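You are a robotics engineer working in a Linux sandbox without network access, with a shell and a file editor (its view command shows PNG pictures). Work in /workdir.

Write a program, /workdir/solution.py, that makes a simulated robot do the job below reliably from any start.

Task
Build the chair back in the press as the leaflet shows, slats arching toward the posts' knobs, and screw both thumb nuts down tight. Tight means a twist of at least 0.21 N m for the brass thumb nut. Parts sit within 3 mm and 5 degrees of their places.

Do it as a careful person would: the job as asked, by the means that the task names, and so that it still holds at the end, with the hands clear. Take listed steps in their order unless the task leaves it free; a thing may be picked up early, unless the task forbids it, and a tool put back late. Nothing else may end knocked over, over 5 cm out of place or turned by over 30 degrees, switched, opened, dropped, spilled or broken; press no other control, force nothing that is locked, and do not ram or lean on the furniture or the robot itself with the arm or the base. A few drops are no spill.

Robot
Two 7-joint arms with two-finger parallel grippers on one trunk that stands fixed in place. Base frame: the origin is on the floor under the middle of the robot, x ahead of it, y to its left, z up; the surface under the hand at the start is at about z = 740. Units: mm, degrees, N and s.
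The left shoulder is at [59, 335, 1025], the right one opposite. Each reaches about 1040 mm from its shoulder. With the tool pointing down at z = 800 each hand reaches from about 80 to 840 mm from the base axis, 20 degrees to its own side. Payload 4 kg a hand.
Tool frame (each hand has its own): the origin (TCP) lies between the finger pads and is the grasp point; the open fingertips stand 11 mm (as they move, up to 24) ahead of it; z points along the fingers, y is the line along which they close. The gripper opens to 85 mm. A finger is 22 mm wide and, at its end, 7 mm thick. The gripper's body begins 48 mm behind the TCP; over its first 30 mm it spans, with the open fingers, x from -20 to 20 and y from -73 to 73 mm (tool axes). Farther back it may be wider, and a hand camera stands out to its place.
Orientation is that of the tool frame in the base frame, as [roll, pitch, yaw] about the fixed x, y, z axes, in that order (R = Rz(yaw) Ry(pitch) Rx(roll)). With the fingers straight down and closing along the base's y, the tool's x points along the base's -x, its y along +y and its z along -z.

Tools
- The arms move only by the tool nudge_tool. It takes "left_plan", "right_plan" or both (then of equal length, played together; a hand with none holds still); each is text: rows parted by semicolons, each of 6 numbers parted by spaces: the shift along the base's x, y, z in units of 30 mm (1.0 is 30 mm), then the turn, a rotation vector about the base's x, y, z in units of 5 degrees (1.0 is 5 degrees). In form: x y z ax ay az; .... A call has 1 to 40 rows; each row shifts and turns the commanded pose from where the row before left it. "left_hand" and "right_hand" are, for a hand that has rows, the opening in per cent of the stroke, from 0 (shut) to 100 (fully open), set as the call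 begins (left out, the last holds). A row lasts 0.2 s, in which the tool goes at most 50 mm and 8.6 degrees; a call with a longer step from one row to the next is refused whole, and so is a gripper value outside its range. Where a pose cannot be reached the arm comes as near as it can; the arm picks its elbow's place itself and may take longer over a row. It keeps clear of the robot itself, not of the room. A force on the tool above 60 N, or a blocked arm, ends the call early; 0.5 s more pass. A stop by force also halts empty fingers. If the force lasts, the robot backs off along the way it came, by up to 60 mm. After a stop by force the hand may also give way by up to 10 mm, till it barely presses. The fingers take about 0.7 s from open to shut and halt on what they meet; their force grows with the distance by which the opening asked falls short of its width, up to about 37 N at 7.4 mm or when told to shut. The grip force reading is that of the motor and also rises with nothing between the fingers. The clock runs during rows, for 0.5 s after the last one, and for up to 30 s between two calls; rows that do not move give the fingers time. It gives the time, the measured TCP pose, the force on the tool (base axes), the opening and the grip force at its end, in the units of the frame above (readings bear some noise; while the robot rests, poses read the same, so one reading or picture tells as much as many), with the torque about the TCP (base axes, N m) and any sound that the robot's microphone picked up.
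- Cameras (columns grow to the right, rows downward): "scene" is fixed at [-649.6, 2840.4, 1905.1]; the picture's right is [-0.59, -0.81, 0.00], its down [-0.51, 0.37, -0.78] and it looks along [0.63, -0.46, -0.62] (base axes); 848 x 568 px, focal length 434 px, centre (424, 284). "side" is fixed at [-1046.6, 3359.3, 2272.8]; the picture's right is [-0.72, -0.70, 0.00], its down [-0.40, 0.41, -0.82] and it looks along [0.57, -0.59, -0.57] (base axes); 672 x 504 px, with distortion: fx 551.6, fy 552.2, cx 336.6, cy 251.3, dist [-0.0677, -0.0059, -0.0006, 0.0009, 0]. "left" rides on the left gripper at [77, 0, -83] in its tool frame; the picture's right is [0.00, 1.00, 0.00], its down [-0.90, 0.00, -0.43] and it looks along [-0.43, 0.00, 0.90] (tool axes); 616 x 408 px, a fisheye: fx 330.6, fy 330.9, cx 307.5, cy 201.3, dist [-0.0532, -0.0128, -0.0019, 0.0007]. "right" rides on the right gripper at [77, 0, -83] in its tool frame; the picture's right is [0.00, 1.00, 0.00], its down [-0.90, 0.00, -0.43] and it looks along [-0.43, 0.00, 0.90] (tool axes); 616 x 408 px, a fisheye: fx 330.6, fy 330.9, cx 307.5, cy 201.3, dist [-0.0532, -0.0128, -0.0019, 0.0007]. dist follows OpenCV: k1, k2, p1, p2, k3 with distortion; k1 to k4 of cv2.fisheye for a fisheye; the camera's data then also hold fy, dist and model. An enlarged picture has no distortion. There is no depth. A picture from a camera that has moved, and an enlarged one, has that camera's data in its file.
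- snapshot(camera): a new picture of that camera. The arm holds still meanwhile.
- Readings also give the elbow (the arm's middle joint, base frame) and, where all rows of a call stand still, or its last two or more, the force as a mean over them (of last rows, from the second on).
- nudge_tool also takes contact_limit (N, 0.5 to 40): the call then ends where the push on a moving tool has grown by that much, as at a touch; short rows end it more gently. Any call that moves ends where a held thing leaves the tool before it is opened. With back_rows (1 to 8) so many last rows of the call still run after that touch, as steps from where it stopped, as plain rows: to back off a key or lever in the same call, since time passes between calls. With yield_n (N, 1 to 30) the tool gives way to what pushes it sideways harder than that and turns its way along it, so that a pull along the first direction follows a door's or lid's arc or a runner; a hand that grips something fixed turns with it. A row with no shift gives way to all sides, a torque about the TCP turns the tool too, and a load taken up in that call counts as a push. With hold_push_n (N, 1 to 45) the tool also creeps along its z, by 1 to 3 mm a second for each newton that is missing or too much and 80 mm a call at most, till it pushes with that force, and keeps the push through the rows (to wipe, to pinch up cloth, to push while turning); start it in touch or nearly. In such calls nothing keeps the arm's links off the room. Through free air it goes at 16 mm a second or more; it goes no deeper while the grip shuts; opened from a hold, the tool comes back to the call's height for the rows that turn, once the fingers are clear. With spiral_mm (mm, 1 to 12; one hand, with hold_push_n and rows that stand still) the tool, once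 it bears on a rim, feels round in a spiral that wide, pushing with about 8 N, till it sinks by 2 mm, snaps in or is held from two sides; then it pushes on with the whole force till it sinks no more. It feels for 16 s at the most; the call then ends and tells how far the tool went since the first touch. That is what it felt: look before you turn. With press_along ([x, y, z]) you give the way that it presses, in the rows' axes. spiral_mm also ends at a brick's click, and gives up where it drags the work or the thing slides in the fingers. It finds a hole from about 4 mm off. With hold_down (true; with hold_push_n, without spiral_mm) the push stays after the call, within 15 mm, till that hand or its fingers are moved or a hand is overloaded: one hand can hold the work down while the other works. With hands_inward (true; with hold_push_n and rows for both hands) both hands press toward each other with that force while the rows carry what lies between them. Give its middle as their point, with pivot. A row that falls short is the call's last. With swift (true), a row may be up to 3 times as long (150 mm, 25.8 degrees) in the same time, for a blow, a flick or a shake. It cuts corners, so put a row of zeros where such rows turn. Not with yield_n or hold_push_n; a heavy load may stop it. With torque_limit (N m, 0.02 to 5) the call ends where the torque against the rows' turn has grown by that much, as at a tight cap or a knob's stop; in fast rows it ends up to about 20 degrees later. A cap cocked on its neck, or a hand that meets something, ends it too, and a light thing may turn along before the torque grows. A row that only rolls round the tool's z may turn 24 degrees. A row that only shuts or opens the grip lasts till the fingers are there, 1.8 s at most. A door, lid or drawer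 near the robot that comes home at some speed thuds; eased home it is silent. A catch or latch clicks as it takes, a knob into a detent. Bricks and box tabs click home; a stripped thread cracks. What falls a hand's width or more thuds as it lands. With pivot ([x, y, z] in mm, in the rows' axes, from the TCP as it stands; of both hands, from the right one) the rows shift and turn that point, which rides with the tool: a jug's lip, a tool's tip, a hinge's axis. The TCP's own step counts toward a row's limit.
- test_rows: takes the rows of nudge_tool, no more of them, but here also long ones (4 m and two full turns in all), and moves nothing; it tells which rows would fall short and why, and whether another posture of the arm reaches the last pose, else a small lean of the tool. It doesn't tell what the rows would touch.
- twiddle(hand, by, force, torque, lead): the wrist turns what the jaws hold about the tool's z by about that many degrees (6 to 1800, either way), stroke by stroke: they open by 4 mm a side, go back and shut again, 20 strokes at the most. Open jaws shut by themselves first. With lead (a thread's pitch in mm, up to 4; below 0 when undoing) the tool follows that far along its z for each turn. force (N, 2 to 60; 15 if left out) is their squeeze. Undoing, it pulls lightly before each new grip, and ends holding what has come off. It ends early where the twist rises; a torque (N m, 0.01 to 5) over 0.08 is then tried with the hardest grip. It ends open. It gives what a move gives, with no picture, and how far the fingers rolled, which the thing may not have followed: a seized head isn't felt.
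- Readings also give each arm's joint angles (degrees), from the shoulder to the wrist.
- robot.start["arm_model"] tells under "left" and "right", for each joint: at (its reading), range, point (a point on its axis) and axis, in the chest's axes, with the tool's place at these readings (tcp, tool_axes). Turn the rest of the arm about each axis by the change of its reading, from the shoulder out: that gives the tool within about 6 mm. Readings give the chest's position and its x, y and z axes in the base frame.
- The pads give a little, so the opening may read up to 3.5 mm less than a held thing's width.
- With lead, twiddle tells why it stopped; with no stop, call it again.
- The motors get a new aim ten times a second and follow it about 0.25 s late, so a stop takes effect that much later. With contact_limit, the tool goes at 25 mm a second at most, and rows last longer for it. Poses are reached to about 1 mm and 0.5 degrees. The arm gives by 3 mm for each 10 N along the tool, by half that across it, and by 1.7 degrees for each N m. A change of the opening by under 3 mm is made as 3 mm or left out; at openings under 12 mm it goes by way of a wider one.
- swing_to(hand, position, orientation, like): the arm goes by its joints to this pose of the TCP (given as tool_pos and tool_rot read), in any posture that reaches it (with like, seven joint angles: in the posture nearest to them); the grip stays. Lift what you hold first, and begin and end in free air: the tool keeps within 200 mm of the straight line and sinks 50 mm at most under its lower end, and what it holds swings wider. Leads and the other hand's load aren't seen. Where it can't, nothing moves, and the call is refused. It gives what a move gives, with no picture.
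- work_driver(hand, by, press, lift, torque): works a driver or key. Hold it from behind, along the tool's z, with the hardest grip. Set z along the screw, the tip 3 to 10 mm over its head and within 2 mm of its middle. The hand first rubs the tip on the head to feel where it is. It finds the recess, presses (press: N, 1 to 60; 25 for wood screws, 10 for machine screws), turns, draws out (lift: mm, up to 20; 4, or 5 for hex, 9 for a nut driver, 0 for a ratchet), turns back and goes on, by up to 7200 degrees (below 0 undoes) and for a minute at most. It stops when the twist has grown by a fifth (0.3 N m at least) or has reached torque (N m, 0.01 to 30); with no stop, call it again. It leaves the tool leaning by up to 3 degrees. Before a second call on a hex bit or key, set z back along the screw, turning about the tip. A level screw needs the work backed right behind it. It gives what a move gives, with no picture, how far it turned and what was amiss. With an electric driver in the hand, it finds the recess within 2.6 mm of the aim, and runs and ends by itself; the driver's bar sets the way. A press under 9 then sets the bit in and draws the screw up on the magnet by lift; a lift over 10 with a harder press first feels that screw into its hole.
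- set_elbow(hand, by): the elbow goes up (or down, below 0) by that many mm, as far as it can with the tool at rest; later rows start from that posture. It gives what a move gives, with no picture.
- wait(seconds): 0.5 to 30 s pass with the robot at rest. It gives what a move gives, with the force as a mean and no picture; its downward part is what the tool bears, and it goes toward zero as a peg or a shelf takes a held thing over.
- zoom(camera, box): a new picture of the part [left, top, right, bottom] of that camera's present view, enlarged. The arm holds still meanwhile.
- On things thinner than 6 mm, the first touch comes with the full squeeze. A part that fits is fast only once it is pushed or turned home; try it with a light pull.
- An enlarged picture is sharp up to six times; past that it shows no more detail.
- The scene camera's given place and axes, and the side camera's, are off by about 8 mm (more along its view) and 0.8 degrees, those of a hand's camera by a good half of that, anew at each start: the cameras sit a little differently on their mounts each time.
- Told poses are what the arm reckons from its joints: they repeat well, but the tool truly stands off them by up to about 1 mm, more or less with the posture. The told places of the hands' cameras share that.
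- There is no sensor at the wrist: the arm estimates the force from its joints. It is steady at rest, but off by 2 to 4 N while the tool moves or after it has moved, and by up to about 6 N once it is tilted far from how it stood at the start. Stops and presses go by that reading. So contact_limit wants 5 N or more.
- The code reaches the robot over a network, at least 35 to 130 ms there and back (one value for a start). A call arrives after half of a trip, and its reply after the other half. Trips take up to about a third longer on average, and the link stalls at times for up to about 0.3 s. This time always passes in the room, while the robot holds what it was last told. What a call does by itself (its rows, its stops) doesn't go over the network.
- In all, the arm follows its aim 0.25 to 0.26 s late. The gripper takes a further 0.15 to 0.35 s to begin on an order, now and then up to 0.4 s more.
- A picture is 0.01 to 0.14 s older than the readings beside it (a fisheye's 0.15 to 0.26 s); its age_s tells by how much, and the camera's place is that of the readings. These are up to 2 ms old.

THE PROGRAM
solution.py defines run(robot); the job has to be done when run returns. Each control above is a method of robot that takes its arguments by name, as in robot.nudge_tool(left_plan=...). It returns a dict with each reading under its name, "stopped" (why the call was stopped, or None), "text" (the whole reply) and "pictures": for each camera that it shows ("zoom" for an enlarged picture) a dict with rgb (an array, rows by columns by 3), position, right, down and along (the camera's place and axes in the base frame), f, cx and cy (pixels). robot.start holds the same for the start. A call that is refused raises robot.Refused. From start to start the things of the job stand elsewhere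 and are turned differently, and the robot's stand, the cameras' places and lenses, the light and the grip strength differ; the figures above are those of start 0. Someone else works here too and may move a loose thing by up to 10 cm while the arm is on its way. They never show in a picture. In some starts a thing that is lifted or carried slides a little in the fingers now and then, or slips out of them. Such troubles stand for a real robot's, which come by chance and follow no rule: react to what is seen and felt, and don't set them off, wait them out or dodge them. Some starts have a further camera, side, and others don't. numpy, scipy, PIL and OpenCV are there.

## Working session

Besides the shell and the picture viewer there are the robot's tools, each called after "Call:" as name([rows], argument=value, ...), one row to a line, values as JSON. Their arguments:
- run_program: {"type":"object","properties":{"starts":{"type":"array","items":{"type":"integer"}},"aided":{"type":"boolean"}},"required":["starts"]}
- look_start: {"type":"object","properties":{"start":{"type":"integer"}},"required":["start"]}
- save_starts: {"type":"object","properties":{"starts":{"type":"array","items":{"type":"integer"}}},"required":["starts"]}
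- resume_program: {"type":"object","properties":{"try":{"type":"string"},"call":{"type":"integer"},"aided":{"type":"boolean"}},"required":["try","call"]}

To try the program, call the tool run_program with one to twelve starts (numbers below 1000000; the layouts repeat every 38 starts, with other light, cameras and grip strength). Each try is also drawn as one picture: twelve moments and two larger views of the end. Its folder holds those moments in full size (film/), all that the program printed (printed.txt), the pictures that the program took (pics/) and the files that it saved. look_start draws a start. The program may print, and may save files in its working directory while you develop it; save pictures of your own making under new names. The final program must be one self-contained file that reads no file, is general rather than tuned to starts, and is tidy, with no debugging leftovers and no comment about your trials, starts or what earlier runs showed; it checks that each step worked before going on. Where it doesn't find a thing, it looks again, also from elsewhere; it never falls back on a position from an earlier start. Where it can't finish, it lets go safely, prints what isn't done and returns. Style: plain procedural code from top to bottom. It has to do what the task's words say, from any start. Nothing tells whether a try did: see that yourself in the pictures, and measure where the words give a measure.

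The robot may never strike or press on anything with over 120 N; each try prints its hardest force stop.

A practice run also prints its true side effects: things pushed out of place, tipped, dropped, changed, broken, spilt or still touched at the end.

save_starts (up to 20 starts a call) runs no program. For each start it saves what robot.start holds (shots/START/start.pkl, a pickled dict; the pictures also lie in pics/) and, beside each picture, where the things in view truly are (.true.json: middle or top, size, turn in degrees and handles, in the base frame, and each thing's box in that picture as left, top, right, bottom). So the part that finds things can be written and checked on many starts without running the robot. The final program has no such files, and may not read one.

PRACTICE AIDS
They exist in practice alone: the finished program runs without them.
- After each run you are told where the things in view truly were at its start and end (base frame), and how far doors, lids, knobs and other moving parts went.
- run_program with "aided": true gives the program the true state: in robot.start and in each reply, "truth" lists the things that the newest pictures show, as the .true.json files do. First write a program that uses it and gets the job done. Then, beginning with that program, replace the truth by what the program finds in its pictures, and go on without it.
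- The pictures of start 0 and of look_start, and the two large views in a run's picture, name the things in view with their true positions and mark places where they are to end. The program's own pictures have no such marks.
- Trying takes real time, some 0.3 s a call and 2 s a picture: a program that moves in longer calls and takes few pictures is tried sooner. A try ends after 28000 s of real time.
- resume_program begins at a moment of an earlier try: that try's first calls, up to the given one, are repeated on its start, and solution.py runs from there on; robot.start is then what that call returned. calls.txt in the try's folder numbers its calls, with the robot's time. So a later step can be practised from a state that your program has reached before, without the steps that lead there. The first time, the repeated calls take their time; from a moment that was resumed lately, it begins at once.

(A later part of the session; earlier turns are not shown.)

```bash
cd /workdir && cat src/h_survey.py src/k_run.py src/j_screw.py
```

```text
# ---------------------------------------------------------------- the survey

WAYS = np.eye(6)
BENCH = (280, -600), (950, 560)
VIEWS = [("left", (-280, 40, 200, 480), (-0.35, -0.1, 1)), ("right", (-300, -40, -260, 260), (-0.1, -0.1, 1)),
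         ("right", (-330, 110, -470, -170), (-0.25, 0.25, 1)), ("right", (-40, 150, -450, 0), (-0.2, 0, 1)),
         ("left", (-330, -40, -150, 400), (0, 0.3, 1)), ("left", (-100, 150, 0, 500), (-0.3, 0, 1))]
RIDERS = {f"{kind} {k}": ("rack", shift(x, 55 * (k - 1), 78)) for kind, x in (("rung", -32.8), ("slat", 32.8)) for k in range(3)}
RIDERS.update({f"washer {k}": ("rest", shift(70 * k - 35, 0, 16.5)) for k in range(2)})      # what stands on what
NAMES = ["rack", "bar", "post 0", "post 1", "rest", "saddle 0", "saddle 1", "nut 0", "nut 1", *RIDERS]
LAST_SEEN = {}      # name -> the last pose of a thing that went astray
FALLEN = set()      # the kinds of parts that may lie upset, or on other things


def hand_for(y):
    return "left" if y > 0 else "right"


def close_up(hand, name, pose):
    return enlarge(hand, in_sight(hand, part_of(name), pose, things_but(name)))


def on_table(spread, angle):
    """The ways in which a thing that stands on something level may be off."""
    return WAYS[[0, 1, 5]] * np.array([[spread], [spread], [angle]])


def across_view(shot, point, spread):
    """The two shifts that a picture shows well."""
    ray = unit(point - camera_of(shot)[:3, 3])
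    aside = unit(np.cross(ray, camera_of(shot)[:3, 1]))
    return np.c_[[aside, np.cross(ray, aside)], np.zeros((2, 3))] * spread


def centre_camera(hand, shots, spread):
    """Find where a camera sits on its mount from pictures of its own open fingers."""
    axes = (shots[0]["tool"] @ LENS[hand]["mount"])[:3, :3].T
    bare = [dict(shot, arms=shot["arms"][:0]) for shot in shots]
    pose = fit(PARTS["fingers"], shots[0]["tool"], bare, np.c_[axes, np.zeros((3, 3))] * np.array(spread)[:, None])[0]
    MOUNT_ERROR[hand][:3] += axes @ (shots[0]["tool"] - pose)[:3, 3]


def calibrate(finger_shots, press_shots):
    """Fit the press's place and both cameras' mounts together; each picture may be off a little by itself."""
    press = THINGS["press"]
    slips = [fit(PARTS["press"], press, [shot], across_view(shot, press[:3, 3], 9), scanned=2)[0] - press
             for shot in press_shots]
    state = np.r_[MOUNT_ERROR["right"], MOUNT_ERROR["left"], np.zeros(3), np.array(slips)[:, :3, 3].ravel()]
    spread = np.r_[np.tile([6, 6, 6, 0.5, 0.5, 0.5], 2), 30, 30, 5, np.full(3 * len(slips), 0.4)]
    for width in (1.5, 1.0, 0.7, 0.5, 0.4, 0.3):
        normal, pull = np.diag(1 / spread ** 2), -state / spread ** 2
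        for k, shot in enumerate(press_shots + finger_shots):
            mount = 6 * HANDS.index(shot["hand"])
            if k < len(slips):
                thing, pose = PARTS["press"], nudged(press, state[12:15] @ on_table(1, 1) + state[15 + 3 * k:][:3] @ WAYS[:3])
                ways = zip([12, 13, 14, *range(15 + 3 * k, 18 + 3 * k)], WAYS[[0, 1, 5, 0, 1, 2]])
            else:
                thing, pose, ways, shot = PARTS["fingers"], shot["tool"], [], dict(shot, arms=shot["arms"][:0])
            profile = edge_profiles(thing, pose, shot, (), 4.0)
            if profile:
                slope = np.zeros((len(profile["local"]), len(state)))
                for column, way in ways:
                    slope[:, column] = offsets_of(profile, nudged(pose, 0.01 * way)) * 100
                for column, way in enumerate(WAYS, mount):
                    slope[:, column] = offsets_of(profile, pose, MOUNT_ERROR[shot["hand"]] + 0.01 * way) * 100
                way, weight = pull_of(profile, np.zeros(len(slope)), width * (1 if k < len(slips) else 0.4))
                normal, pull = normal + slope.T @ (slope * weight[:, None]), pull + slope.T @ (way * weight)
        state = state + np.linalg.solve(normal, pull)
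        MOUNT_ERROR.update(right=state[:6], left=state[6:12])
    THINGS["press"] = nudged(press, state[12:15] @ on_table(1, 1))


def find_press():
    """Find the press, and learn from it and from the fingers how the cameras truly sit."""
    wide, fingers = [], []
    for hand in HANDS:
        AIM[hand], shot = tool(hand), first_shot(hand)
        centre_camera(hand, [shot], (9, 9, 14))
        points = PARTS["fingers"]["points"]
        close = [zoomed for side in (1, -1) for zoomed in enlarge(hand, apply(tool(hand), points[points[:, 1] * side > 0]), 4)]
        centre_camera(hand, close, (2.5, 2.5, 4))
        wide, fingers = wide + [shot], fingers + close
    THINGS["press"] = spot("press", wide, *BENCH, [], 1)[0][1]
    for _ in range(4):
        guess, close = THINGS["press"], []
        for hand, toward in itertools.product(HANDS, ((-0.5, 0.6, 1), (-0.3, -0.1, 1))):
            half = apply(guess, box(-40, 40, -60 * SIDE[hand], 270 * SIDE[hand], 0, 30))
            if look_at(hand, half, np.multiply(toward, (1, SIDE[hand], 1)), 360):
                wide.append(snapshot(hand))
                close += enlarge(hand, half)
        score, THINGS["press"] = spot("press", wide, *BENCH, [], 1)[0]
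        if close and score > 0.55 and size(gap(guess, THINGS["press"])[:3]) < 25:
            for _ in range(2):
                calibrate(fingers, close)
            corners = apply(THINGS["press"], [(45, -480, 0), (280, 180, 0)])[:, :2]
            THINGS["leaflet"] = spot("leaflet", wide, *corners, things_but(), 1)[0][1]
            return
        wide = wide[-4:]
    raise Trouble("did not find the press")


def loaded(name):
    """A thing's shape together with the parts that still ride on it."""
    riders = [(part_of(rider), pose) for rider, (carrier, pose) in RIDERS.items() if carrier == name]
    return joined([(part_of(name), np.eye(4))] + riders)


def riders_of(name):
    return [rider for rider, (carrier, _) in RIDERS.items() if carrier == name]


def note(name, pose):
    THINGS[name] = pose
    THINGS.update({rider: pose @ RIDERS[rider][1] for rider in riders_of(name)})


def forget(name):
    for each in [name] + riders_of(name):
        LAST_SEEN[each] = THINGS.pop(each)


def missing():
    return [name for name in NAMES if name not in THINGS and name not in RIDERS]


def vacant(place):
    """Whether a place lies on the bench and is not taken by anything known."""
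    x, y, _ = apply(inv(THINGS["press"]), place[:3, 3])
    return -345 < x < 260 and y > -490 and room_for(place[None, None, :3, 3], np.zeros(1), solid_blocks())[0] > 8


def dark_holes(pose, shots):
    """How many of a post's six holes show darker than the wood on either side of them."""
    points = apply(pose, [[(x + step, 0, 13.5) for step in (0, -22, 22)] for x in RUNG_HOLES + SLAT_SLOTS])
    dark = np.zeros(len(points), bool)
    for shot in shots:
        seen = in_picture(shot, points).all(axis=1)
        columns, rows = project(shot, points[seen]).round().astype(int).transpose(2, 0, 1)
        tone = shot["tone"][rows, columns].mean(axis=2)
        dark[seen] |= tone[:, 0] < tone[:, 1:].min(axis=1) - 0.3
    return dark.sum()


def recognise(hand, name, place):
    """The pose of a thing whose outline seems to lie at a place, if a closer look bears that out."""
    thing, whole = loaded(name), planned_shot(hand)
    points = np.vstack([apply(place @ way, thing["points"][::7]) for way in LYING[kind_of(name)]])
    if (in_picture(whole, points) & ~behind(points, camera_of(whole)[:3, 3], whole["arms"])).mean() < 0.9:
        return None
    shots, ways = enlarge(hand, points), on_table(6, min(15, 1.5 * OUTLINES[kind_of(name)].step))
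    fits = [fit(thing, place @ way, shots, ways, things_but()) for way in LYING[kind_of(name)]]
    if kind_of(name) == "post":
        fits = [(pose @ turn(x=180), sure, evidence + 100) if dark_holes(pose @ turn(x=180), shots) > 3 else (pose, sure, evidence)
                for pose, sure, evidence in fits]
    pose, sure, _ = max(fits, key=lambda result: result[2])
    return pose if sure > SURE else None


def survey():
    """Find the things that are laid out as usual, from one viewpoint after another, first round where they were."""
    views = [(hand, apply(THINGS["press"], box(*area, 0, 0)), toward, 480) for hand, area, toward in VIEWS] * 3
    for x, y in [LAST_SEEN[name][:2, 3] for name in missing() if name in LAST_SEEN][:1]:
        views.insert(0, (hand_for(y), box(-110, 110, -110, 110, 0, 0) + (x, y, TABLE), (-0.2, 0, 1), 400))
    shots = []
    for count, (hand, points, toward, distance) in enumerate(views):
        names = [name for name in missing() if kind_of(name) in set(LYING) - FALLEN]
        if not names:
            return
        if count > len(VIEWS):
            toward = toward + CHANCE.normal(0, 0.35, 3) * (1, 1, 0)
            park(OTHER[hand])
        if not look_at(hand, points, toward, distance):
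            continue
        shots = shots[-2:] + [snapshot(hand)]
        low, high = points.min(axis=0)[:2] - 200, points.max(axis=0)[:2] + 200
        for kind in dict.fromkeys(kind_of(name) for name in names):
            wanted = [name for name in names if kind_of(name) == kind]
            if kind in ("rest", "saddle", "nut") and count < len(VIEWS) and {"bar", "post 0", "post 1"} & set(missing()):
                break
            for score, place in spot(kind, shots, low, high, things_but(), len(wanted) + 1):
                pose = recognise(hand, wanted[0], place) if wanted and score > 0.4 and vacant(place) else None
                if pose is not None:
                    note(wanted.pop(0), pose)


def look_for(name, pose, shots):
    """A part's pose in the pictures, if it is seen at about the given one; else None."""
    def ways(spread):
        return WAYS * np.array([[4], [4], [spread]] + [[min(8, 200 / span_of(name))]] * 3)

    pose, sure, _ = fit_near_or_far(part_of(name), pose, shots, ways, things_but(name))
    return pose if sure > SURE else None


def glimpse(hand, name, place):
    """The evidence for a fallen part at a place in a closer picture, its pose for each way to lie, and that picture."""
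    thing, poses = part_of(name), [place @ way for way in ways_of(name)]
    shots = enlarge(hand, np.vstack([apply(pose, thing["points"][::7]) for pose in poses]), 12)
    fits = [fit(thing, pose, shots, on_table(6, min(15, 2 * OUTLINES[kind_of(name)].step))) for pose in poses]
    return max(evidence for _, _, evidence in fits), [pose for pose, _, _ in fits], shots


def examine(hand, name, place, poses, shots):
    """Look at a glimpsed part from another side, which tells how high and how tilted it lies; its pose, or None."""
    thing, ray = part_of(name), unit(camera_of(shots[0])[:3, 3] - place[:3, 3])
    points = np.vstack([apply(shift(*rise * ray) @ pose, thing["points"][::15]) for pose in poses for rise in (0, 30)])
    sides = place[:3, :3] @ ring(1, 1, sides=8).T
    for side in sorted(sides.T, key=lambda side: unit(side) @ ray + abs(side @ place[:3, 0]) / 4 + side[0] / 5):
        if look_at(hand, points, side, 280) and unit(camera_of(planned_shot(hand))[:3, 3] - place[:3, 3]) @ ray < 0.87:
            break
    shots, results = shots + enlarge(hand, points), []
    along = unit(place[:3, 0] - (place[:3, 0] @ ray) * ray)
    axes = np.array([along, np.cross(ray, along), ray])
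    shifts, turns = np.c_[axes, np.zeros((3, 3))], np.c_[np.zeros((3, 3)), axes]
    tilt = min(25, 1500 / span_of(name))
    for flat in poses:
        pose = fit(thing, shift(*15 * ray) @ flat, shots, [20 * shifts[2], tilt * turns[1], 25 * turns[0]])[0]
        fine = np.vstack([4 * shifts[:2], tilt / 4 * turns[1:], 2 * shifts[2], 6 * turns[0]])
        pose, sure, evidence = fit(thing, pose, shots, fine, things_but())
        points = apply(pose, thing["points"])
        possible = points[:, 2].min() > TABLE - 7 and room_for(points[None], np.zeros(len(points)), solid_blocks()) > -5
        lies_flat = place[2, 3] == TABLE and pose[2, 3] < flat[2, 3] + 4
        results.append((evidence, sure > SURE and possible, flat if lies_flat else pose))
    _, good, pose = max(results, key=lambda result: result[0])
    return pose if good else None


def look_round(name, pose):
    """Look with both hands for a part that may sit askew at about a pose; gives its pose, or None."""
    thing, shots = part_of(name), []
    for hand in sorted(HANDS, key=lambda hand: -SIDE[hand] * pose[1, 3]):
        if watch(hand, far_end(name, pose, hand), (-0.8, 0.7, 1)):
            shots += enlarge(hand, in_sight(hand, thing, pose, things_but(name)), 20)
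    spokes = thing["points"] @ pose[:3, :3].T
    steps = np.array([260 / np.linalg.norm(np.cross(spokes, axis), axis=1).max() for axis in np.eye(3)])
    tilts = np.array(sorted(itertools.product(range(-6, 7), range(-6, 7), [0]), key=size)) * steps
    ways = WAYS * np.r_[5, 5, 14, steps / 2][:, None]
    fits = [fit(thing, nudged(pose, np.r_[0, 0, 0, tilt]), shots, ways, things_but(name))
            for tilt in tilts[np.linalg.norm(tilts, axis=1) < 26][:35]]
    pose, sure, _ = max(fits, key=lambda result: result[2])
    return pose if sure > SURE else None


def look_about(hand, name, middle):
    """Look for a fallen part round a point, on the table or at that point's height; gives its pose, or None."""
    places = spot(kind_of(name), [snapshot(hand)], middle[:2] - (200, 280), middle[:2] + (200, 280), things_but(), 4,
                  fallen=True, ground=middle[2])
    glimpses = [(place, *glimpse(hand, name, place)) for score, place in places if score > 0.4]
    for place, evidence, poses, shots in sorted(glimpses, key=lambda result: -result[1]):
        pose = examine(hand, name, place, poses, shots) if evidence > 10 else None
        if pose is not None:
            return pose
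    return None


def hunt(name):
    """Find a part that may have fallen: in a place that it was near, then farther and farther round that."""
    press, last = THINGS["press"], LAST_SEEN.get(name, THINGS["press"])
    places = [press @ step.place for step in STEPS if step.kind == kind_of(name) and not part_at(step)]
    places = [place for place in places if size(gap(place, last)[:2]) < 45] + [last] * (name in LAST_SEEN)
    pose = look_round(name, places[0]) if places else None
    below = np.r_[last[:2, 3], TABLE]
    middles = [(x, y, 0) for x in (-260, -100, 60) for y in range(-380, 521, 225)]
    top = max((apply(THINGS[each], part_of(each)["points"])[:, 2].max() for each in BUILT), default=TABLE)
    middles += [(0, y, top - TABLE - 12) for y in (-130, 130) if top > TABLE]
    middles = sorted(apply(press, middles), key=lambda middle: size((middle - below)[:2]))
    for count, middle in enumerate([below] * 2 + middles * 2):
        hand = hand_for(middle[1] + CHANCE.normal(0, 100))
        toward = (-0.2, 0, 1) + CHANCE.normal(0, 0.3 * (count > 0), 3) * (1, 1, 0)
        if pose is None and park(OTHER[hand]) and look_at(hand, middle + box(-90, 90, -130, 130, 0, 0), toward, 400):
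            pose = look_about(hand, name, middle)
    if pose is None:
        raise Trouble(f"did not find a {kind_of(name)}")
    note(name, pose)


def search():
    """Find all things whose places are not known."""
    survey()
    for name in missing():
        if kind_of(name) not in UPSET:
            raise Trouble(f"did not find the {kind_of(name)} that holds small parts")
        hunt(name)
# ---------------------------------------------------------------- the job

# A step: its title in the leaflet, the kind of part and its place on the press; the last descent into that place and
# the radius of the circles on the way in; the kinds of things that the part is lined up by, and within what radius;
# how far it falls when let go; whether what has been built is looked over first.
Step = namedtuple("Step", "title kind place descent wobble marks radius fall after_audit", defaults=(0, False))
LOWER, CHAIR = shift(0, -7, 42) @ turn(z=-90), ("press", "post", "rung", "slat")
STEPS = [
    Step("the lower post", "post", LOWER, 33, 0, CHAIR, 150),
    *(Step("the rungs", "rung", LOWER @ shift(x, 0, 69), 20, 1.5, ("post",), 45) for x in RUNG_HOLES[::-1]),
    *(Step("the slats", "slat", LOWER @ shift(x, 0, 69), 20, 1.5, ("post",), 45) for x in SLAT_SLOTS[::-1]),
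    Step("the upper post", "post", LOWER @ shift(z=138) @ turn(x=180), 21, 0, CHAIR, 150, after_audit=True),
    *(Step("the saddles", "saddle", shift(0, y, 194) @ turn(z=90), 18, 0, CHAIR[1:], 70) for y in CRADLES[::-1]),
    Step("the bar", "bar", shift(z=216) @ turn(z=90), 48, 0.8, ("press",), 260, after_audit=True),
    *(Step("the washers", "washer", shift(0, y, 227.5), 18, 0.7, ("press",), 18, fall=10.5) for y in RODS[::-1]),
    *(Step("the thumb nuts", "nut", shift(0, y, NUT_START), 18, 0.7, ("press",), 18) for y in RODS[::-1])]


def build():
    """Go through the leaflet's steps in their order; what is done already is passed over."""
    if "leaflet" not in THINGS:
        find_press()
    for step in STEPS:
        for _ in range(12):
            if not part_at(step):
                search()
                if step.after_audit:
                    audit("left")
                take_stock(step)
            if not part_at(step):
                install(step)
        if not part_at(step):
            raise Trouble(f"the {step.kind} did not stay in its place")
        if step.kind == "nut":
            screw(part_at(step), tighten=False)
    for step in (STEPS[-1], STEPS[-2], STEPS[-1]):
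        screw(part_at(step), tighten=True)
    audit("left")


def run(robot):
    NOW.update(robot.start, robot=robot)
    mishaps = []
    while len(mishaps) < 20 and mishaps.count(mishaps[-1] if mishaps else None) < 4:
        try:
            build()
            print("The chair back is in the press and both thumb nuts are tight.")
            break
        except Trouble as trouble:
            mishaps.append((len(BUILT), str(trouble)))
            if HELD:
                free_hand()
    else:
        left = dict.fromkeys(step.title for step in STEPS if not part_at(step))
        print(f"Not done: {', '.join([*left, 'tightening the nuts'])} ({mishaps[-1][1]}).")
    if "press" in THINGS:
        for hand in HANDS:
            park(hand)
# ---------------------------------------------------------------- screwing a nut down

PITCH, NUT_START, NUT_SEAT = 1.25, 243.4, 236.3      # the thread, and a nut's height before and after
NUT_GRIP, NUT_OPEN = 31.0, 42.0
TURNING = {}      # name -> how a nut is turned, and how far it has sunk


def stroke_poses(point, pitch, headings):
    hold = shift(x=5 * np.sin(np.radians(pitch)), z=5 - fingertip(NUT_GRIP))
    return [aim(point + 1.5 * UP, heading, pitch) @ hold for heading in headings]


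def stroke_path(point, pitch, first, sweep):
    poses = stroke_poses(point, pitch, np.arange(first, first - sweep - 1, -15))
    return [poses[0] @ shift(z=-BACK_OFF)] + poses


def plan_strokes(name):
    """The hand, its lean, its first heading and the sweep by which a nut is best turned."""
    point, blocks, options = THINGS[name][:3, 3], blocks_but(name), []
    for hand, *stroke in itertools.product(HANDS, (0, 15, 30, 45), range(-180, 180, 30), (180, 120, 90, 60)):
        poses = np.array(stroke_path(point, *stroke))
        reach = stretch(hand, poses)
        if 262 < reach.min() and reach.max() < 729:
            options.append((360 / stroke[2] + stroke[0] / 30 + max(0, reach.max() - 660) / 25 + facing(hand, poses).mean()
                            + max(0, -SIDE[hand] * point[1]) / 100, hand, stroke))
    best = (np.inf,)
    for rough, hand, stroke in sorted(options):
        if rough + 1.5 > best[0]:
            break
        best = min(best, (rough + best_track(hand, stroke_path(point, *stroke), NUT_OPEN, blocks)[0], hand, stroke))
    if not np.isfinite(best[0]):
        raise Trouble("found no way to turn a nut")
    return {"hand": best[1], "stroke": best[2], "sunk": 0.0}


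def measure_nut(name, plan):
    """Note where the nut is, and how far it has sunk since it was first seen from this pose of the hand."""
    hand = plan["hand"]
    ways = np.vstack([across_view(planned_shot(hand), THINGS[name][:3, 3], 3), WAYS[5] * 15, WAYS[2] * 5])
    pose, sure, _ = fit(PARTS["nut"], THINGS[name], close_up(hand, name, THINGS[name]), ways, things_but(name))
    if sure < SURE - 0.12:
        if plan["sunk"] < 0.5:
            FALLEN.add(BUILT.pop(name).kind)
            forget(name)
        raise Trouble("a nut is not seen on its rod")
    THINGS[name] = pose
    plan["sunk"] = plan.setdefault("top", pose[2, 3]) - pose[2, 3]


def slips(hand, poses):
    """Turn on in small steps; tells whether the nut stood against a hard twist while the jaws rode over a corner."""
    widths, twists = [], []
    for pose in poses:
        move(hand, [pose])
        widths.append(opening(hand))
        twists.append(NOW[hand + "_ft_torque"][2])
    rise, fall = (widths - np.minimum.accumulate(widths)).max(), (np.maximum.accumulate(widths) - widths).max()
    return min(rise, fall) >= 0.35 and np.ptp(twists) >= 0.25


def stroke(name, plan, feel):
    """One stroke with the jaws shut and back with them open; with `feel`, tells whether the nut is tight."""
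    hand, (pitch, first, sweep), point = plan["hand"], plan["stroke"], THINGS[name][:3, 3]
    sinking = PITCH * sweep / 360
    forth = stroke_poses(point - sinking * UP, pitch, np.linspace(first, first - sweep, int(sweep / 8.5) + 2))
    grip(hand, 0)
    if not -4 < opening(hand) - NUT_GRIP < 2.5:
        grip(hand, NUT_OPEN)
        raise Trouble("could not get hold of a nut")
    tight = False
    if feel:
        move(hand, stroke_poses(point, pitch, np.linspace(first, first - sweep + 48, int(sweep / 8.5) + 2))[1:])
        tight = slips(hand, stroke_poses(point, pitch, np.linspace(first - sweep + 42, first - sweep, 8)))
    else:
        move(hand, forth[1:], rest=1)
    grip(hand, NUT_OPEN)
    move(hand, forth[-2::-1], rest=1)
    THINGS[name] = shift(z=-sinking * (not tight)) @ THINGS[name]
    return tight


def approach_nut(name, plan):
    hand = plan["hand"]
    path = stroke_path(THINGS[name][:3, 3], *plan["stroke"])
    go(hand, path, NUT_OPEN, name)
    grip(hand, NUT_OPEN)
    if move(hand, [path[1]], 25, rest=1, contact_limit=10):
        raise Trouble("the fingers met something at a nut")


def screw(name, tighten):
    """Turn a nut down to just above its seat, or on until it is tight."""
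    plan = TURNING.get(name) or TURNING.setdefault(name, plan_strokes(name))
    hand, (_, _, sweep), depth = plan["hand"], plan["stroke"], NUT_START - NUT_SEAT
    if plan["sunk"] > depth - 1.5 and not tighten:
        return
    approach_nut(name, plan)
    try:
        for _ in range(16):
            measure_nut(name, plan)
            strokes = int((depth - 0.5 - plan["sunk"]) / PITCH * 360 / sweep)
            if strokes < 1 and not tighten:
                return
            for _ in range(int(np.clip(strokes, 1, 720 // sweep))):
                if not can_follow(hand, stroke_path(THINGS[name][:3, 3], *plan["stroke"])[1:], NUT_OPEN, blocks_but(name)):
                    move(hand, [AIM[hand] @ shift(z=-BACK_OFF)], 100)
                    approach_nut(name, plan)
                if stroke(name, plan, strokes < 1):
                    return
        raise Trouble("a nut did not come down tight")
    finally:
        grip(hand, NUT_OPEN)
        move(hand, [AIM[hand] @ shift(z=-BACK_OFF)], 100)
```

```bash
cd /workdir && cat ed.py && cat src/c_fit.py src/d_look.py && cat dry.py
```

```text
def sub(f,a,b):
    f='/workdir/src/'+f if not f.startswith('/') else f
    s=open(f).read(); assert s.count(a)==1,(f,a,s.count(a)); open(f,'w').write(s.replace(a,b))
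def cut(f,start,end,new):
    f='/workdir/src/'+f if not f.startswith('/') else f
    s=open(f).read(); i=s.index(start); j=s.index(end,i+1) if end else len(s); open(f,'w').write(s[:i]+new+s[j:])
# ---------------------------------------------------------------- fitting shapes to pictures

MOUNT_ERROR = {"left": np.zeros(6), "right": np.zeros(6)}
SURE = 0.45      # how sure a fit must be to count


def camera_of(shot, error=None):
    """The true pose of the camera that took a picture: x to the right, y down, z along its view."""
    error = MOUNT_ERROR[shot["hand"]] if error is None else error
    return shot["told"] @ frame(error[:3], error[3:])


def project(shot, points, error=None):
    local = apply(inv(camera_of(shot, error)), points)
    if shot.get("model") != "fisheye":
        return local[..., :2] / np.maximum(local[..., 2:], 1.0) * shot["f"] + (shot["cx"], shot["cy"])
    radius = np.maximum(np.hypot(local[..., 0], local[..., 1]), 1e-9)
    angle = np.minimum(np.arctan2(radius, local[..., 2]), 1.5)
    bent = angle * np.polyval(np.r_[shot["dist"][::-1], 1.0], angle ** 2)
    return local[..., :2] * (bent / radius)[..., None] * (shot["f"], shot["fy"]) + (shot["cx"], shot["cy"])


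def in_picture(shot, points):
    pixels, ahead = project(shot, points), unit(apply(inv(camera_of(shot)), points))[..., 2]
    return ((pixels > 3) & (pixels < np.array(shot["size"]) - 4)).all(axis=-1) & (ahead > 0.55)


def hidden(points, eye, things):
    """Which of the points cannot be seen from the eye for the things (shape, pose) in between."""
    out = np.zeros(len(points), bool)
    starts = points + 3.0 * unit(eye - points)
    for part, pose in things:
        back = inv(pose)
        start, end = apply(back, starts), apply(back, eye)
        for planes in part["planes"]:
            near = start @ planes[:, :3].T + planes[:, 3] + 0.05
            far = end @ planes[:, :3].T + planes[:, 3] + 0.05
            cross = near / np.where(np.abs(near - far) < 1e-9, 1e-9, near - far)
            enter = np.where(near > 0, np.where(far > 0, 2.0, cross), 0.0).max(axis=1)
            leave = np.where((near <= 0) & (far > 0), cross, 1.0).min(axis=1)
            out |= enter < leave
    return out


def behind(points, eye, balls):
    """Which of the points lie behind any of the balls (x, y, z, radius), seen from the eye."""
    ahead = unit(points - eye) @ (balls[:, :3] - eye).T
    passed = ((balls[:, :3] - eye) ** 2).sum(axis=1) - ahead ** 2 < balls[:, 3] ** 2
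    return (passed & (ahead > 0) & (ahead < np.linalg.norm(points - eye, axis=1)[:, None])).any(axis=1)


def visible_edges(part, pose, shot, others):
    """Indices of the part's edge samples that should show in the picture, and how plainly each should."""
    eye = camera_of(shot)[:3, 3]
    view = unit(apply(inv(pose), eye) - part["points"])
    one, two = (view * part["one"]).sum(axis=1), (view * part["two"]).sum(axis=1)
    outline = (one > 0) != (two > 0)
    crease = part["sharp"] & (np.minimum(one, two) > 0.12)
    index = np.flatnonzero((outline | crease) & (np.abs((view * part["along"]).sum(axis=1)) < 0.995))
    points = apply(pose, part["points"][index])
    clear = in_picture(shot, points) & ~behind(points, eye, shot["arms"])
    index = index[clear][~hidden(points[clear], eye, [(part, pose)] + list(others))]
    return index, np.select([outline[index], one[index] == two[index]], [1.0, 0.5], 0.15)


def edge_profiles(part, pose, shot, others, reach):
    """How much the picture looks like an edge at offsets (mm) across each visible edge sample."""
    index, plain = visible_edges(part, pose, shot, others)
    if len(index) < 3:
        return None
    points = apply(pose, part["points"][index])
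    pixels = project(shot, points)
    along = unit(project(shot, points + 0.3 * part["along"][index] @ pose[:3, :3].T) - pixels)
    across = along[:, ::-1] * (1, -1)
    ray = points - camera_of(shot)[:3, 3]
    aside = unit(np.cross(ray, part["along"][index] @ pose[:3, :3].T))
    scale = np.abs(((project(shot, points + aside) - pixels) * across).sum(axis=1))
    pitch = max(0.7 / np.median(scale), reach / 60)
    offsets = np.arange(-np.ceil(reach / pitch) - 4, np.ceil(reach / pitch) + 5) * pitch
    line = pixels[:, None] + across[:, None] * (offsets[None] * scale[:, None])[..., None]
    colour = 0.0
    for slide in (-1.2, -0.6, 0.0, 0.6, 1.2):
        spot = (line + along[:, None] * np.maximum(1.0, 0.5 * scale)[:, None, None] * slide).astype(np.float32)
        colour = colour + cv2.remap(shot["tone"], spot[..., 0], spot[..., 1], cv2.INTER_LINEAR,
                                    borderMode=cv2.BORDER_REPLICATE) / 5
    slope = np.linalg.norm(gaussian_filter1d(colour, 1.2, axis=1, order=1), axis=2)
    peak = (slope[:, 1:-1] > slope[:, :-2]) & (slope[:, 1:-1] >= slope[:, 2:])
    rows, columns = np.nonzero(peak)
    before, here, after = (slope[rows, columns + k] for k in range(3))
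    where = offsets[columns + 1] + pitch * 0.5 * (before - after) / (before - 2 * here + after)
    strength = here ** 2 / (here ** 2 + 0.03 ** 2)
    keep = strength > 0.05
    return {"shot": shot, "local": part["points"][index], "pixels": pixels, "across": across / scale[:, None],
            "rows": rows[keep], "where": where[keep], "strength": strength[keep], "pitch": pitch, "plain": plain}


def offsets_of(profile, pose, error=None):
    """How far (mm) each sample would move across its edge with the part at this pose."""
    moved = project(profile["shot"], apply(pose, profile["local"]), error) - profile["pixels"]
    return (moved * profile["across"]).sum(axis=1)


def pull_of(profile, offsets, width):
    """For each sample, the way to the best edge near its offset and how much that edge counts."""
    away = profile["where"] - offsets[profile["rows"]]
    weight = profile["strength"] * np.exp(-0.5 * (away / max(width, 0.8 * profile["pitch"])) ** 2)
    order = np.argsort(weight)
    way, best = np.zeros(len(offsets)), np.zeros(len(offsets))
    way[profile["rows"][order]], best[profile["rows"][order]] = away[order], weight[order]
    return way, best


def scan(profiles, slopes, steps, width):
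    """The edge support at each of many small steps of the pose."""
    support = np.zeros(len(steps))
    for profile, slope in zip(profiles, slopes):
        cell = max(width, profile["pitch"]) / 2
        half = int(np.abs(profile["where"]).max(initial=1.0) / cell) + 6
        table = np.zeros((len(slope), 2 * half + 1), np.float32)
        for k in range(-4, 5):
            column = np.round(profile["where"] / cell).astype(int) + k
            value = profile["strength"] * np.exp(-0.125 * (column - profile["where"] / cell) ** 2)
            np.maximum.at(table, (profile["rows"], column + half), value)
        some = np.arange(0, len(slope), 1 + len(slope) // 400)
        column = np.clip(np.round(slope[some] @ steps.T / cell).astype(int) + half, 0, 2 * half)
        support += table[some[:, None], column].sum(axis=0) * len(slope) / len(some)
    return support


def fit(part, pose, shots, free, others=(), scanned=3):
    """Fit a part's pose to pictures; gives the pose, how sure it is (0 to 1) and the evidence in all.

    `free` holds the ways in which the pose may be off: rows of shift and turn in base axes, each
    as long as the largest error expected. The first `scanned` of them are searched through. The
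    first two are shifts, and it is sure only if the edges that fix either of them were found."""
    free = np.array(free, float)
    total = np.zeros(len(free))
    for width in (None, 0.6, 0.35, 0.2):
        reach = 2.5
        if width is None:
            corners = part["points"]
            spans = np.array([np.linalg.norm(apply(nudged(pose, way), corners) - apply(pose, corners), axis=1).max()
                              for way in free[:scanned]])
            reach = max(reach, size(spans))
        profiles = [p for p in (edge_profiles(part, pose, shot, others, reach) for shot in shots) if p]
        if not profiles:
            return pose, 0.0, -np.inf
        slopes = [np.array([offsets_of(p, nudged(pose, 0.01 * way)) * 100 for way in free]).T for p in profiles]
        step = np.zeros(len(free))
        if width is None:
            width = max(0.5, float(spans.prod() / 1200) ** (1 / scanned))
            axes = [np.linspace(-1, 1, 2 * int(np.ceil(span / width)) + 1) for span in spans]
            steps = np.zeros((int(np.prod([len(a) for a in axes])), len(free)))
            steps[:, :scanned] = np.array(np.meshgrid(*axes)).reshape(scanned, -1).T
            support = scan(profiles, slopes, steps, width)
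            step = steps[np.argmax(support * (1 - 0.03 * (steps ** 2).sum(axis=1)))]
        for _ in range(6):
            pulls = [pull_of(p, slope @ step, width) for p, slope in zip(profiles, slopes)]
            way, weight = np.hstack([w for w, _ in pulls]), np.hstack([w for _, w in pulls])
            slope = np.vstack(slopes)
            step = step + np.linalg.solve(slope.T @ (slope * weight[:, None]) + 2 * np.eye(len(free)),
                                          slope.T @ (way * weight) - 2 * (total + step))
        pose, total = nudged(pose, step @ free), total + step
    found = np.hstack([pull_of(p, slope @ step, 0.5)[1] for p, slope in zip(profiles, slopes)])
    plain = np.hstack([p["plain"] for p in profiles])
    fixing = np.vstack(slopes)[:, :2] / np.linalg.norm(free[:2, :3], axis=1).clip(1) * np.sqrt(plain)[:, None]
    shares = np.linalg.solve(fixing.T @ fixing + 2 * np.eye(2), fixing.T @ (fixing * found[:, None]) + np.eye(2))
    return pose, float(np.linalg.eigvals(shares).real.min()), float((found - 0.35) @ plain)


def fit_near_or_far(part, pose, shots, ways, others):
    """Fit a part that is most likely close to the pose; `ways` gives the ways for a spread (mm)."""
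    near, far = (fit(part, pose, shots, ways(spread), others) for spread in (4, 13))
    return far if far[1] > SURE and far[2] > near[2] + 0.1 * abs(near[2]) + 6 else near
# ---------------------------------------------------------------- taking pictures

LENS = {}      # for each hand, its camera's data and that camera's pose in the tool's frame


def arms_in_view(hand, pose):
    """Balls that cover what a hand's camera may see of the robot with the tool at the pose."""
    balls = hand_balls(opening(hand))
    balls = balls[(balls[:, 2] > -95) & (balls[:, 0] < 50)]
    other = OTHER[hand]
    centres, radii = arm_balls(other, joints(other), opening(other), NOTHING)
    return np.vstack([np.c_[apply(pose, balls[:, :3]), balls[:, 3]], np.c_[centres[0], radii]])


def as_shot(picture, hand):
    tone = np.log(cv2.GaussianBlur(picture["rgb"].astype(np.float32), (0, 0), 0.6) + 25.0)
    return dict(picture, hand=hand, told=tool(hand) @ LENS[hand]["mount"], tone=tone, size=tone.shape[1::-1],
                tool=tool(hand), arms=arms_in_view(hand, tool(hand)))


def first_shot(hand):
    """The picture that a hand's camera took at the start, which also tells its lens and its mount."""
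    picture = NOW["robot"].start["pictures"][hand]
    told = shift(*picture["position"])
    told[:3, :3] = Rotation.from_matrix(np.c_[picture["right"], picture["down"], picture["along"]]).as_matrix()
    LENS[hand] = dict(picture, hand=hand, size=picture["rgb"].shape[1::-1], mount=inv(tool(hand)) @ told)
    return as_shot(picture, hand)


def planned_shot(hand, pose=None):
    """Without its pixels, the picture that a hand's camera would take with the tool here or at the pose."""
    pose = tool(hand) if pose is None else pose
    return dict(LENS[hand], told=pose @ LENS[hand]["mount"], arms=arms_in_view(hand, pose))


def snapshot(hand):
    return as_shot(call("snapshot", camera=hand)["pictures"][hand], hand)


def enlarge(hand, points, margin=8.0):
    """Enlarged pictures of those of the points that are in view, with a margin (mm) round them."""
    whole = planned_shot(hand)
    points = points[in_picture(whole, points)]
    if not len(points):
        return []
    pixels = project(whole, points)
    spans, middle = np.ptp(pixels, axis=0), (pixels.min(axis=0) + pixels.max(axis=0)) / 2
    if spans.max() > 300:
        side = (pixels > middle)[:, np.argmax(spans)]
        return enlarge(hand, points[side], margin) + enlarge(hand, points[~side], margin)
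    nearest = np.linalg.norm(points - whole["told"][:3, 3], axis=1).min()
    half = np.clip(spans.max() / 2 + margin * whole["f"] / nearest, 45, min(whole["size"]) / 2 - 2)
    middle = np.clip(middle, half, np.array(whole["size"]) - 1 - half)
    reply = call("zoom", camera=hand, box=[int(v) for v in np.r_[middle - half, middle + half]])
    return [as_shot(reply["pictures"]["zoom"], hand)]


def in_sight(hand, part, pose, others, tool_pose=None):
    """The points of a part's edges that a hand's camera sees with the tool here or at the given pose."""
    return apply(pose, part["points"][visible_edges(part, pose, planned_shot(hand, tool_pose), others)[0]])


def view_cost(hand, poses, points, toward, distance):
    """How poorly tool poses show the points, seen from about that distance on the side `toward`."""
    cameras = poses @ LENS[hand]["mount"]
    local = np.einsum("nji,nkj->nki", cameras[:, :3, :3], points[None] - cameras[:, None, :3, 3])
    radius = np.maximum(np.hypot(local[..., 0], local[..., 1]), 1e-6)
    off = np.degrees(np.arctan2(radius, local[..., 2])) / radius
    side, down = np.abs(local[..., 0] * off), local[..., 1] * off
    fingers = np.minimum(down - 3, np.maximum(side - 11, down - 26))
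    outside = np.maximum(np.maximum(side - 44, -down - 28), np.maximum(fingers, 0)).max(axis=1)
    away = cameras[:, :3, 3] - points.mean(axis=0)
    angle = np.degrees(np.arccos(np.clip(unit(away) @ unit(toward), -1, 1)))
    return outside + 20 * np.maximum(0, poses[:, 2, 2] + 0.25) + (angle / 16) ** 2 + (np.log(np.linalg.norm(away, axis=1) / distance) / 0.28) ** 2


def viewpoint(hand, points, toward, distance, blocks, others):
    """The best posture for looking at the points, clear of the other arm in the given postures, or None."""
    here, (low, high) = joints(hand), limits(hand)
    usual = CHANCE.normal((0, 25, 0, 95, 0, 55, 0), (50, 25, 40, 30, 50, 35, 90), (2500, 7))
    angles = np.vstack([here, CHANCE.normal(here, 25, (1500, 7)), usual])
    for spread in (16, 11, 8, 5, 3, 0):
        angles = np.clip(angles, low + 2, high - 2)
        cost = view_cost(hand, chain(hand, angles)[2], points, toward, distance)
        cost += np.abs(angles - here).max(axis=1) / 60 + (np.abs(angles - here).max(axis=1) > 0.5) * 0.4
        order = np.argsort(cost)[:250]
        angles, cost = angles[order], cost[order]
        cost += np.maximum(0, 30 - room(hand, angles, 85, NOTHING, blocks, [])) / 2
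        cost += np.maximum(0, 45 - apart(hand, angles, 85, NOTHING, others)) / 3
        cost += np.maximum(0, 1 - slack(hand, angles) / 20) ** 2
        best = angles[np.argsort(cost)[:30]]
        angles = np.vstack([best, CHANCE.normal(np.repeat(best, 40, axis=0), spread)])
    return best[0] if room(hand, best[0], 85, NOTHING, blocks, others)[0] > 15 else None
import sys,os
os.environ['OMP_NUM_THREADS']='1'; os.environ['OPENBLAS_NUM_THREADS']='1'
from dv import *
import time, numpy as np, traceback
from vis import truth
PRESSES=pickle.load(open('presses.pkl','rb'))
LEAF=pickle.load(open('leaf.pkl','rb')) if os.path.exists('leaf.pkl') else None
def setup(i,verbose=False,seed=0):
    g=env(); G=type('G',(),{'__getattr__':lambda s,k:g[k]})()
    np.set_printoptions(precision=1,suppress=True,linewidth=200)
    start=pickle.load(open(f'shots/{i}/start.pkl','rb'))
    g['CHANCE']=np.random.default_rng(seed)
    stats=dict(clock=0,calls=0,swings=0,notes=[],short=0,plans=[])
    def say(*a):
        if verbose: print(*a,flush=True)
    class Robot:
        class Refused(Exception): pass
        def __init__(s):
            s.start=start; s.J={h:np.array(start[h+'_joint angles']) for h in ('left','right')}; s.W={'left':85.,'right':85.}; s.want=0; s.cmd={}
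        def reply(s):
            out={'stopped':None,'clock':stats['clock']}; stats['calls']+=1
            for h in s.J:
                p=G.chain(h,s.J[h])[2][0]
                out[h+'_tool_pos']=p[:3,3].tolist(); out[h+'_tool_rot']=G.Rotation.from_matrix(p[:3,:3]).as_euler('xyz',degrees=True).tolist()
                out[h+'_joint angles']=s.J[h].tolist(); out[h+'_gripper_width']=s.W[h]; out[h+'_ft_torque']=[0,0,0]; out[h+'_force']=[0,0,0]
            return out
        def swing_to(s,hand,position,orientation,like):
            stats['clock']+=1+np.abs(np.array(like)-s.J[hand]).max()/45; stats['swings']+=1
            s.J[hand]=np.array(like); return s.reply()
        def nudge_tool(s,**a):
            for h in s.J:
                if h+'_hand' in a: s.W[h]=max(a[h+'_hand']*.85, s.want-1 if a[h+'_hand']==0 else 0)
                if h+'_plan' in a:
                    p=G.chain(h,s.J[h])[2][0]
                    for row in a[h+'_plan'].split(';'):
                        r=np.array(row.split(),float)*(30,30,30,5,5,5); p=G.nudged(p,r); stats['clock']+=.2
                        if r.any():
                            j,ok=G.settle(h,s.J[h][None],p,4); s.J[h]=j[0]
                            if not ok[0] or G.slack(h,j[0])<-6: stats['short']+=1; say('   short',h,j[0],ok)
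                    stats['clock']+=.6
            return s.reply()
    R=Robot(); G.NOW.update(start,robot=R); G.NOW.update(R.reply())
    T=G.load_truth(truth(i))
    TR={n:T[{'bar':'bar 0','post 0':'post lower','post 1':'post upper'}.get(n,n)] for n in G.NAMES if n not in G.RIDERS}
    def find_press():
        for h in G.HANDS:
            pic=start['pictures'][h]; told=G.shift(*pic['position']); told[:3,:3]=G.Rotation.from_matrix(np.c_[pic['right'],pic['down'],pic['along']]).as_matrix()
            pose=G.shift(*start[h+'_tool_pos']); pose[:3,:3]=G.Rotation.from_euler('xyz',start[h+'_tool_rot'],degrees=True).as_matrix()
            G.AIM[h]=G.tool(h); G.LENS[h]=dict(pic,hand=h,size=pic['rgb'].shape[1::-1],mount=G.inv(pose)@told)
        G.THINGS['press']=PRESSES[i]
        for n,p in TR.items(): G.note(n,p)
        G.THINGS['leaflet']=LEAF[i]
        for h in G.HANDS: G.park(h)
    def search():
        for n in G.missing():
            stats['notes'].append('search '+n); G.note(n,G.LAST_SEEN[n])
    LAST={}
    _call=G.call
    def call(c,**a):
        LAST.update({n:p for n,p in G.THINGS.items()}); return _call(c,**a)
    g.update(call=call,find_press=find_press,search=search,enlarge=lambda *a,**k:[],fit=lambda part,pose,*a,**k:(pose,.8,100))
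    def measure_nut(name,plan):
        plan['sunk']=G.NUT_START-G.THINGS[name][2,3]+740
    g['measure_nut']=measure_nut; g['slips']=lambda hand,poses:G.move(hand,poses) or True
    def traced(name,show=lambda a,r:''):
        fn=g[name]
        def wrap(*a,**k):
            t=time.time()
            try: r=fn(*a,**k)
            except G.Trouble as e:
                say('  !!',name,e); 
                if name in('take','put','screw','plan_strokes'): stats['notes'].append('%s:%s'%(name,e.args[-1]))
                raise
            stats[name]=stats.get(name,0)+time.time()-t
            say(' ',name,show(a,r),'[%.1fs]'%(time.time()-t)); return r
        g[name]=wrap
    ps=lambda p:'(%.0f %.0f %.0f y%.0f t%.0f)'%(*p[:3,3],G.yaw_of(p),G.tilt_of(p))
    def showplan(a,r):
        return a[0]+(' none' if r is None else ' %s cost %.1f w%g/%g/%g pick %s place %s'%(r['hand'],r['cost'],r['width'],r['pick width'],r['place width'],ps(r['pick']@G.turn(x=180)),ps(r['goal']@G.inv(r['held'])@G.turn(x=180))))
    _grip=G.grip
    def grip(hand,width):
        if width==0:
            f=sys._getframe(1); pl=f.f_locals.get('plan',{}); R.want=pl.get('width',31)
            if 'name' in pl: stats['plans'].append(pl)
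        return _grip(hand,width)
    g['grip']=grip
    def showlook(a,r):
        if not r: stats['notes'].append('nolook')
        return '%s %s'%(a[0],r)
    _pd=G.plan_drag
    def plan_drag(name):
        r=_pd(name); stats['notes'].append('drag '+name); stats['step']=r[2]; return r
    g['plan_drag']=plan_drag
    _drag=G.drag
    def drag(name):
        _drag(name); G.LAST_SEEN[name]=G.shift(*stats['step'])@G.LAST_SEEN[name]
    g['drag']=drag
    _sd=G.set_down
    def set_down(*a):
        stats['notes'].append('set_down '+G.HELD['name']); _sd(*a)
    g['set_down']=set_down
    traced('choose_grasp',showplan); traced('look_at',showlook); traced('route',lambda a,r:'%s %s'%(a[0],r and len(r)))
    for n in('go','take','put','free_hand','screw','plan_stopover'): traced(n)
    traced('plan_strokes',lambda a,r:stats['plans'].append(r) or str(r))
    return g,G,R,stats,TR
if __name__=='__main__':
    verbose='-v' in sys.argv
    for i in [int(a) for a in sys.argv[1:] if a!='-v']:
        t=time.time(); g,G,R,stats,TR=setup(i,verbose)
        out=[]; g['print']=lambda *a:out.append(' '.join(map(str,a)))
        R.start=R.reply()
        try: G.run(R)
        except Exception: out.append(traceback.format_exc())
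        print(i,'px%.0f py%.0f'%tuple(PRESSES[i][:2,3]),'OK' if out and 'are tight' in out[-1] else out,'cpu %.0f clock %.0f sw %d short %d'%(time.time()-t,stats['clock'],stats['swings'],stats['short']),
            ' '.join((p['name'][:2]+p['hand'][0]+'%.0f'%p['cost']) if 'name' in p else p['hand'][0]+'/'.join(map(str,p['stroke'])) for p in stats['plans']),dict.fromkeys(stats['notes']).keys() and {n:stats['notes'].count(n) for n in stats['notes']} or '',flush=True)
```

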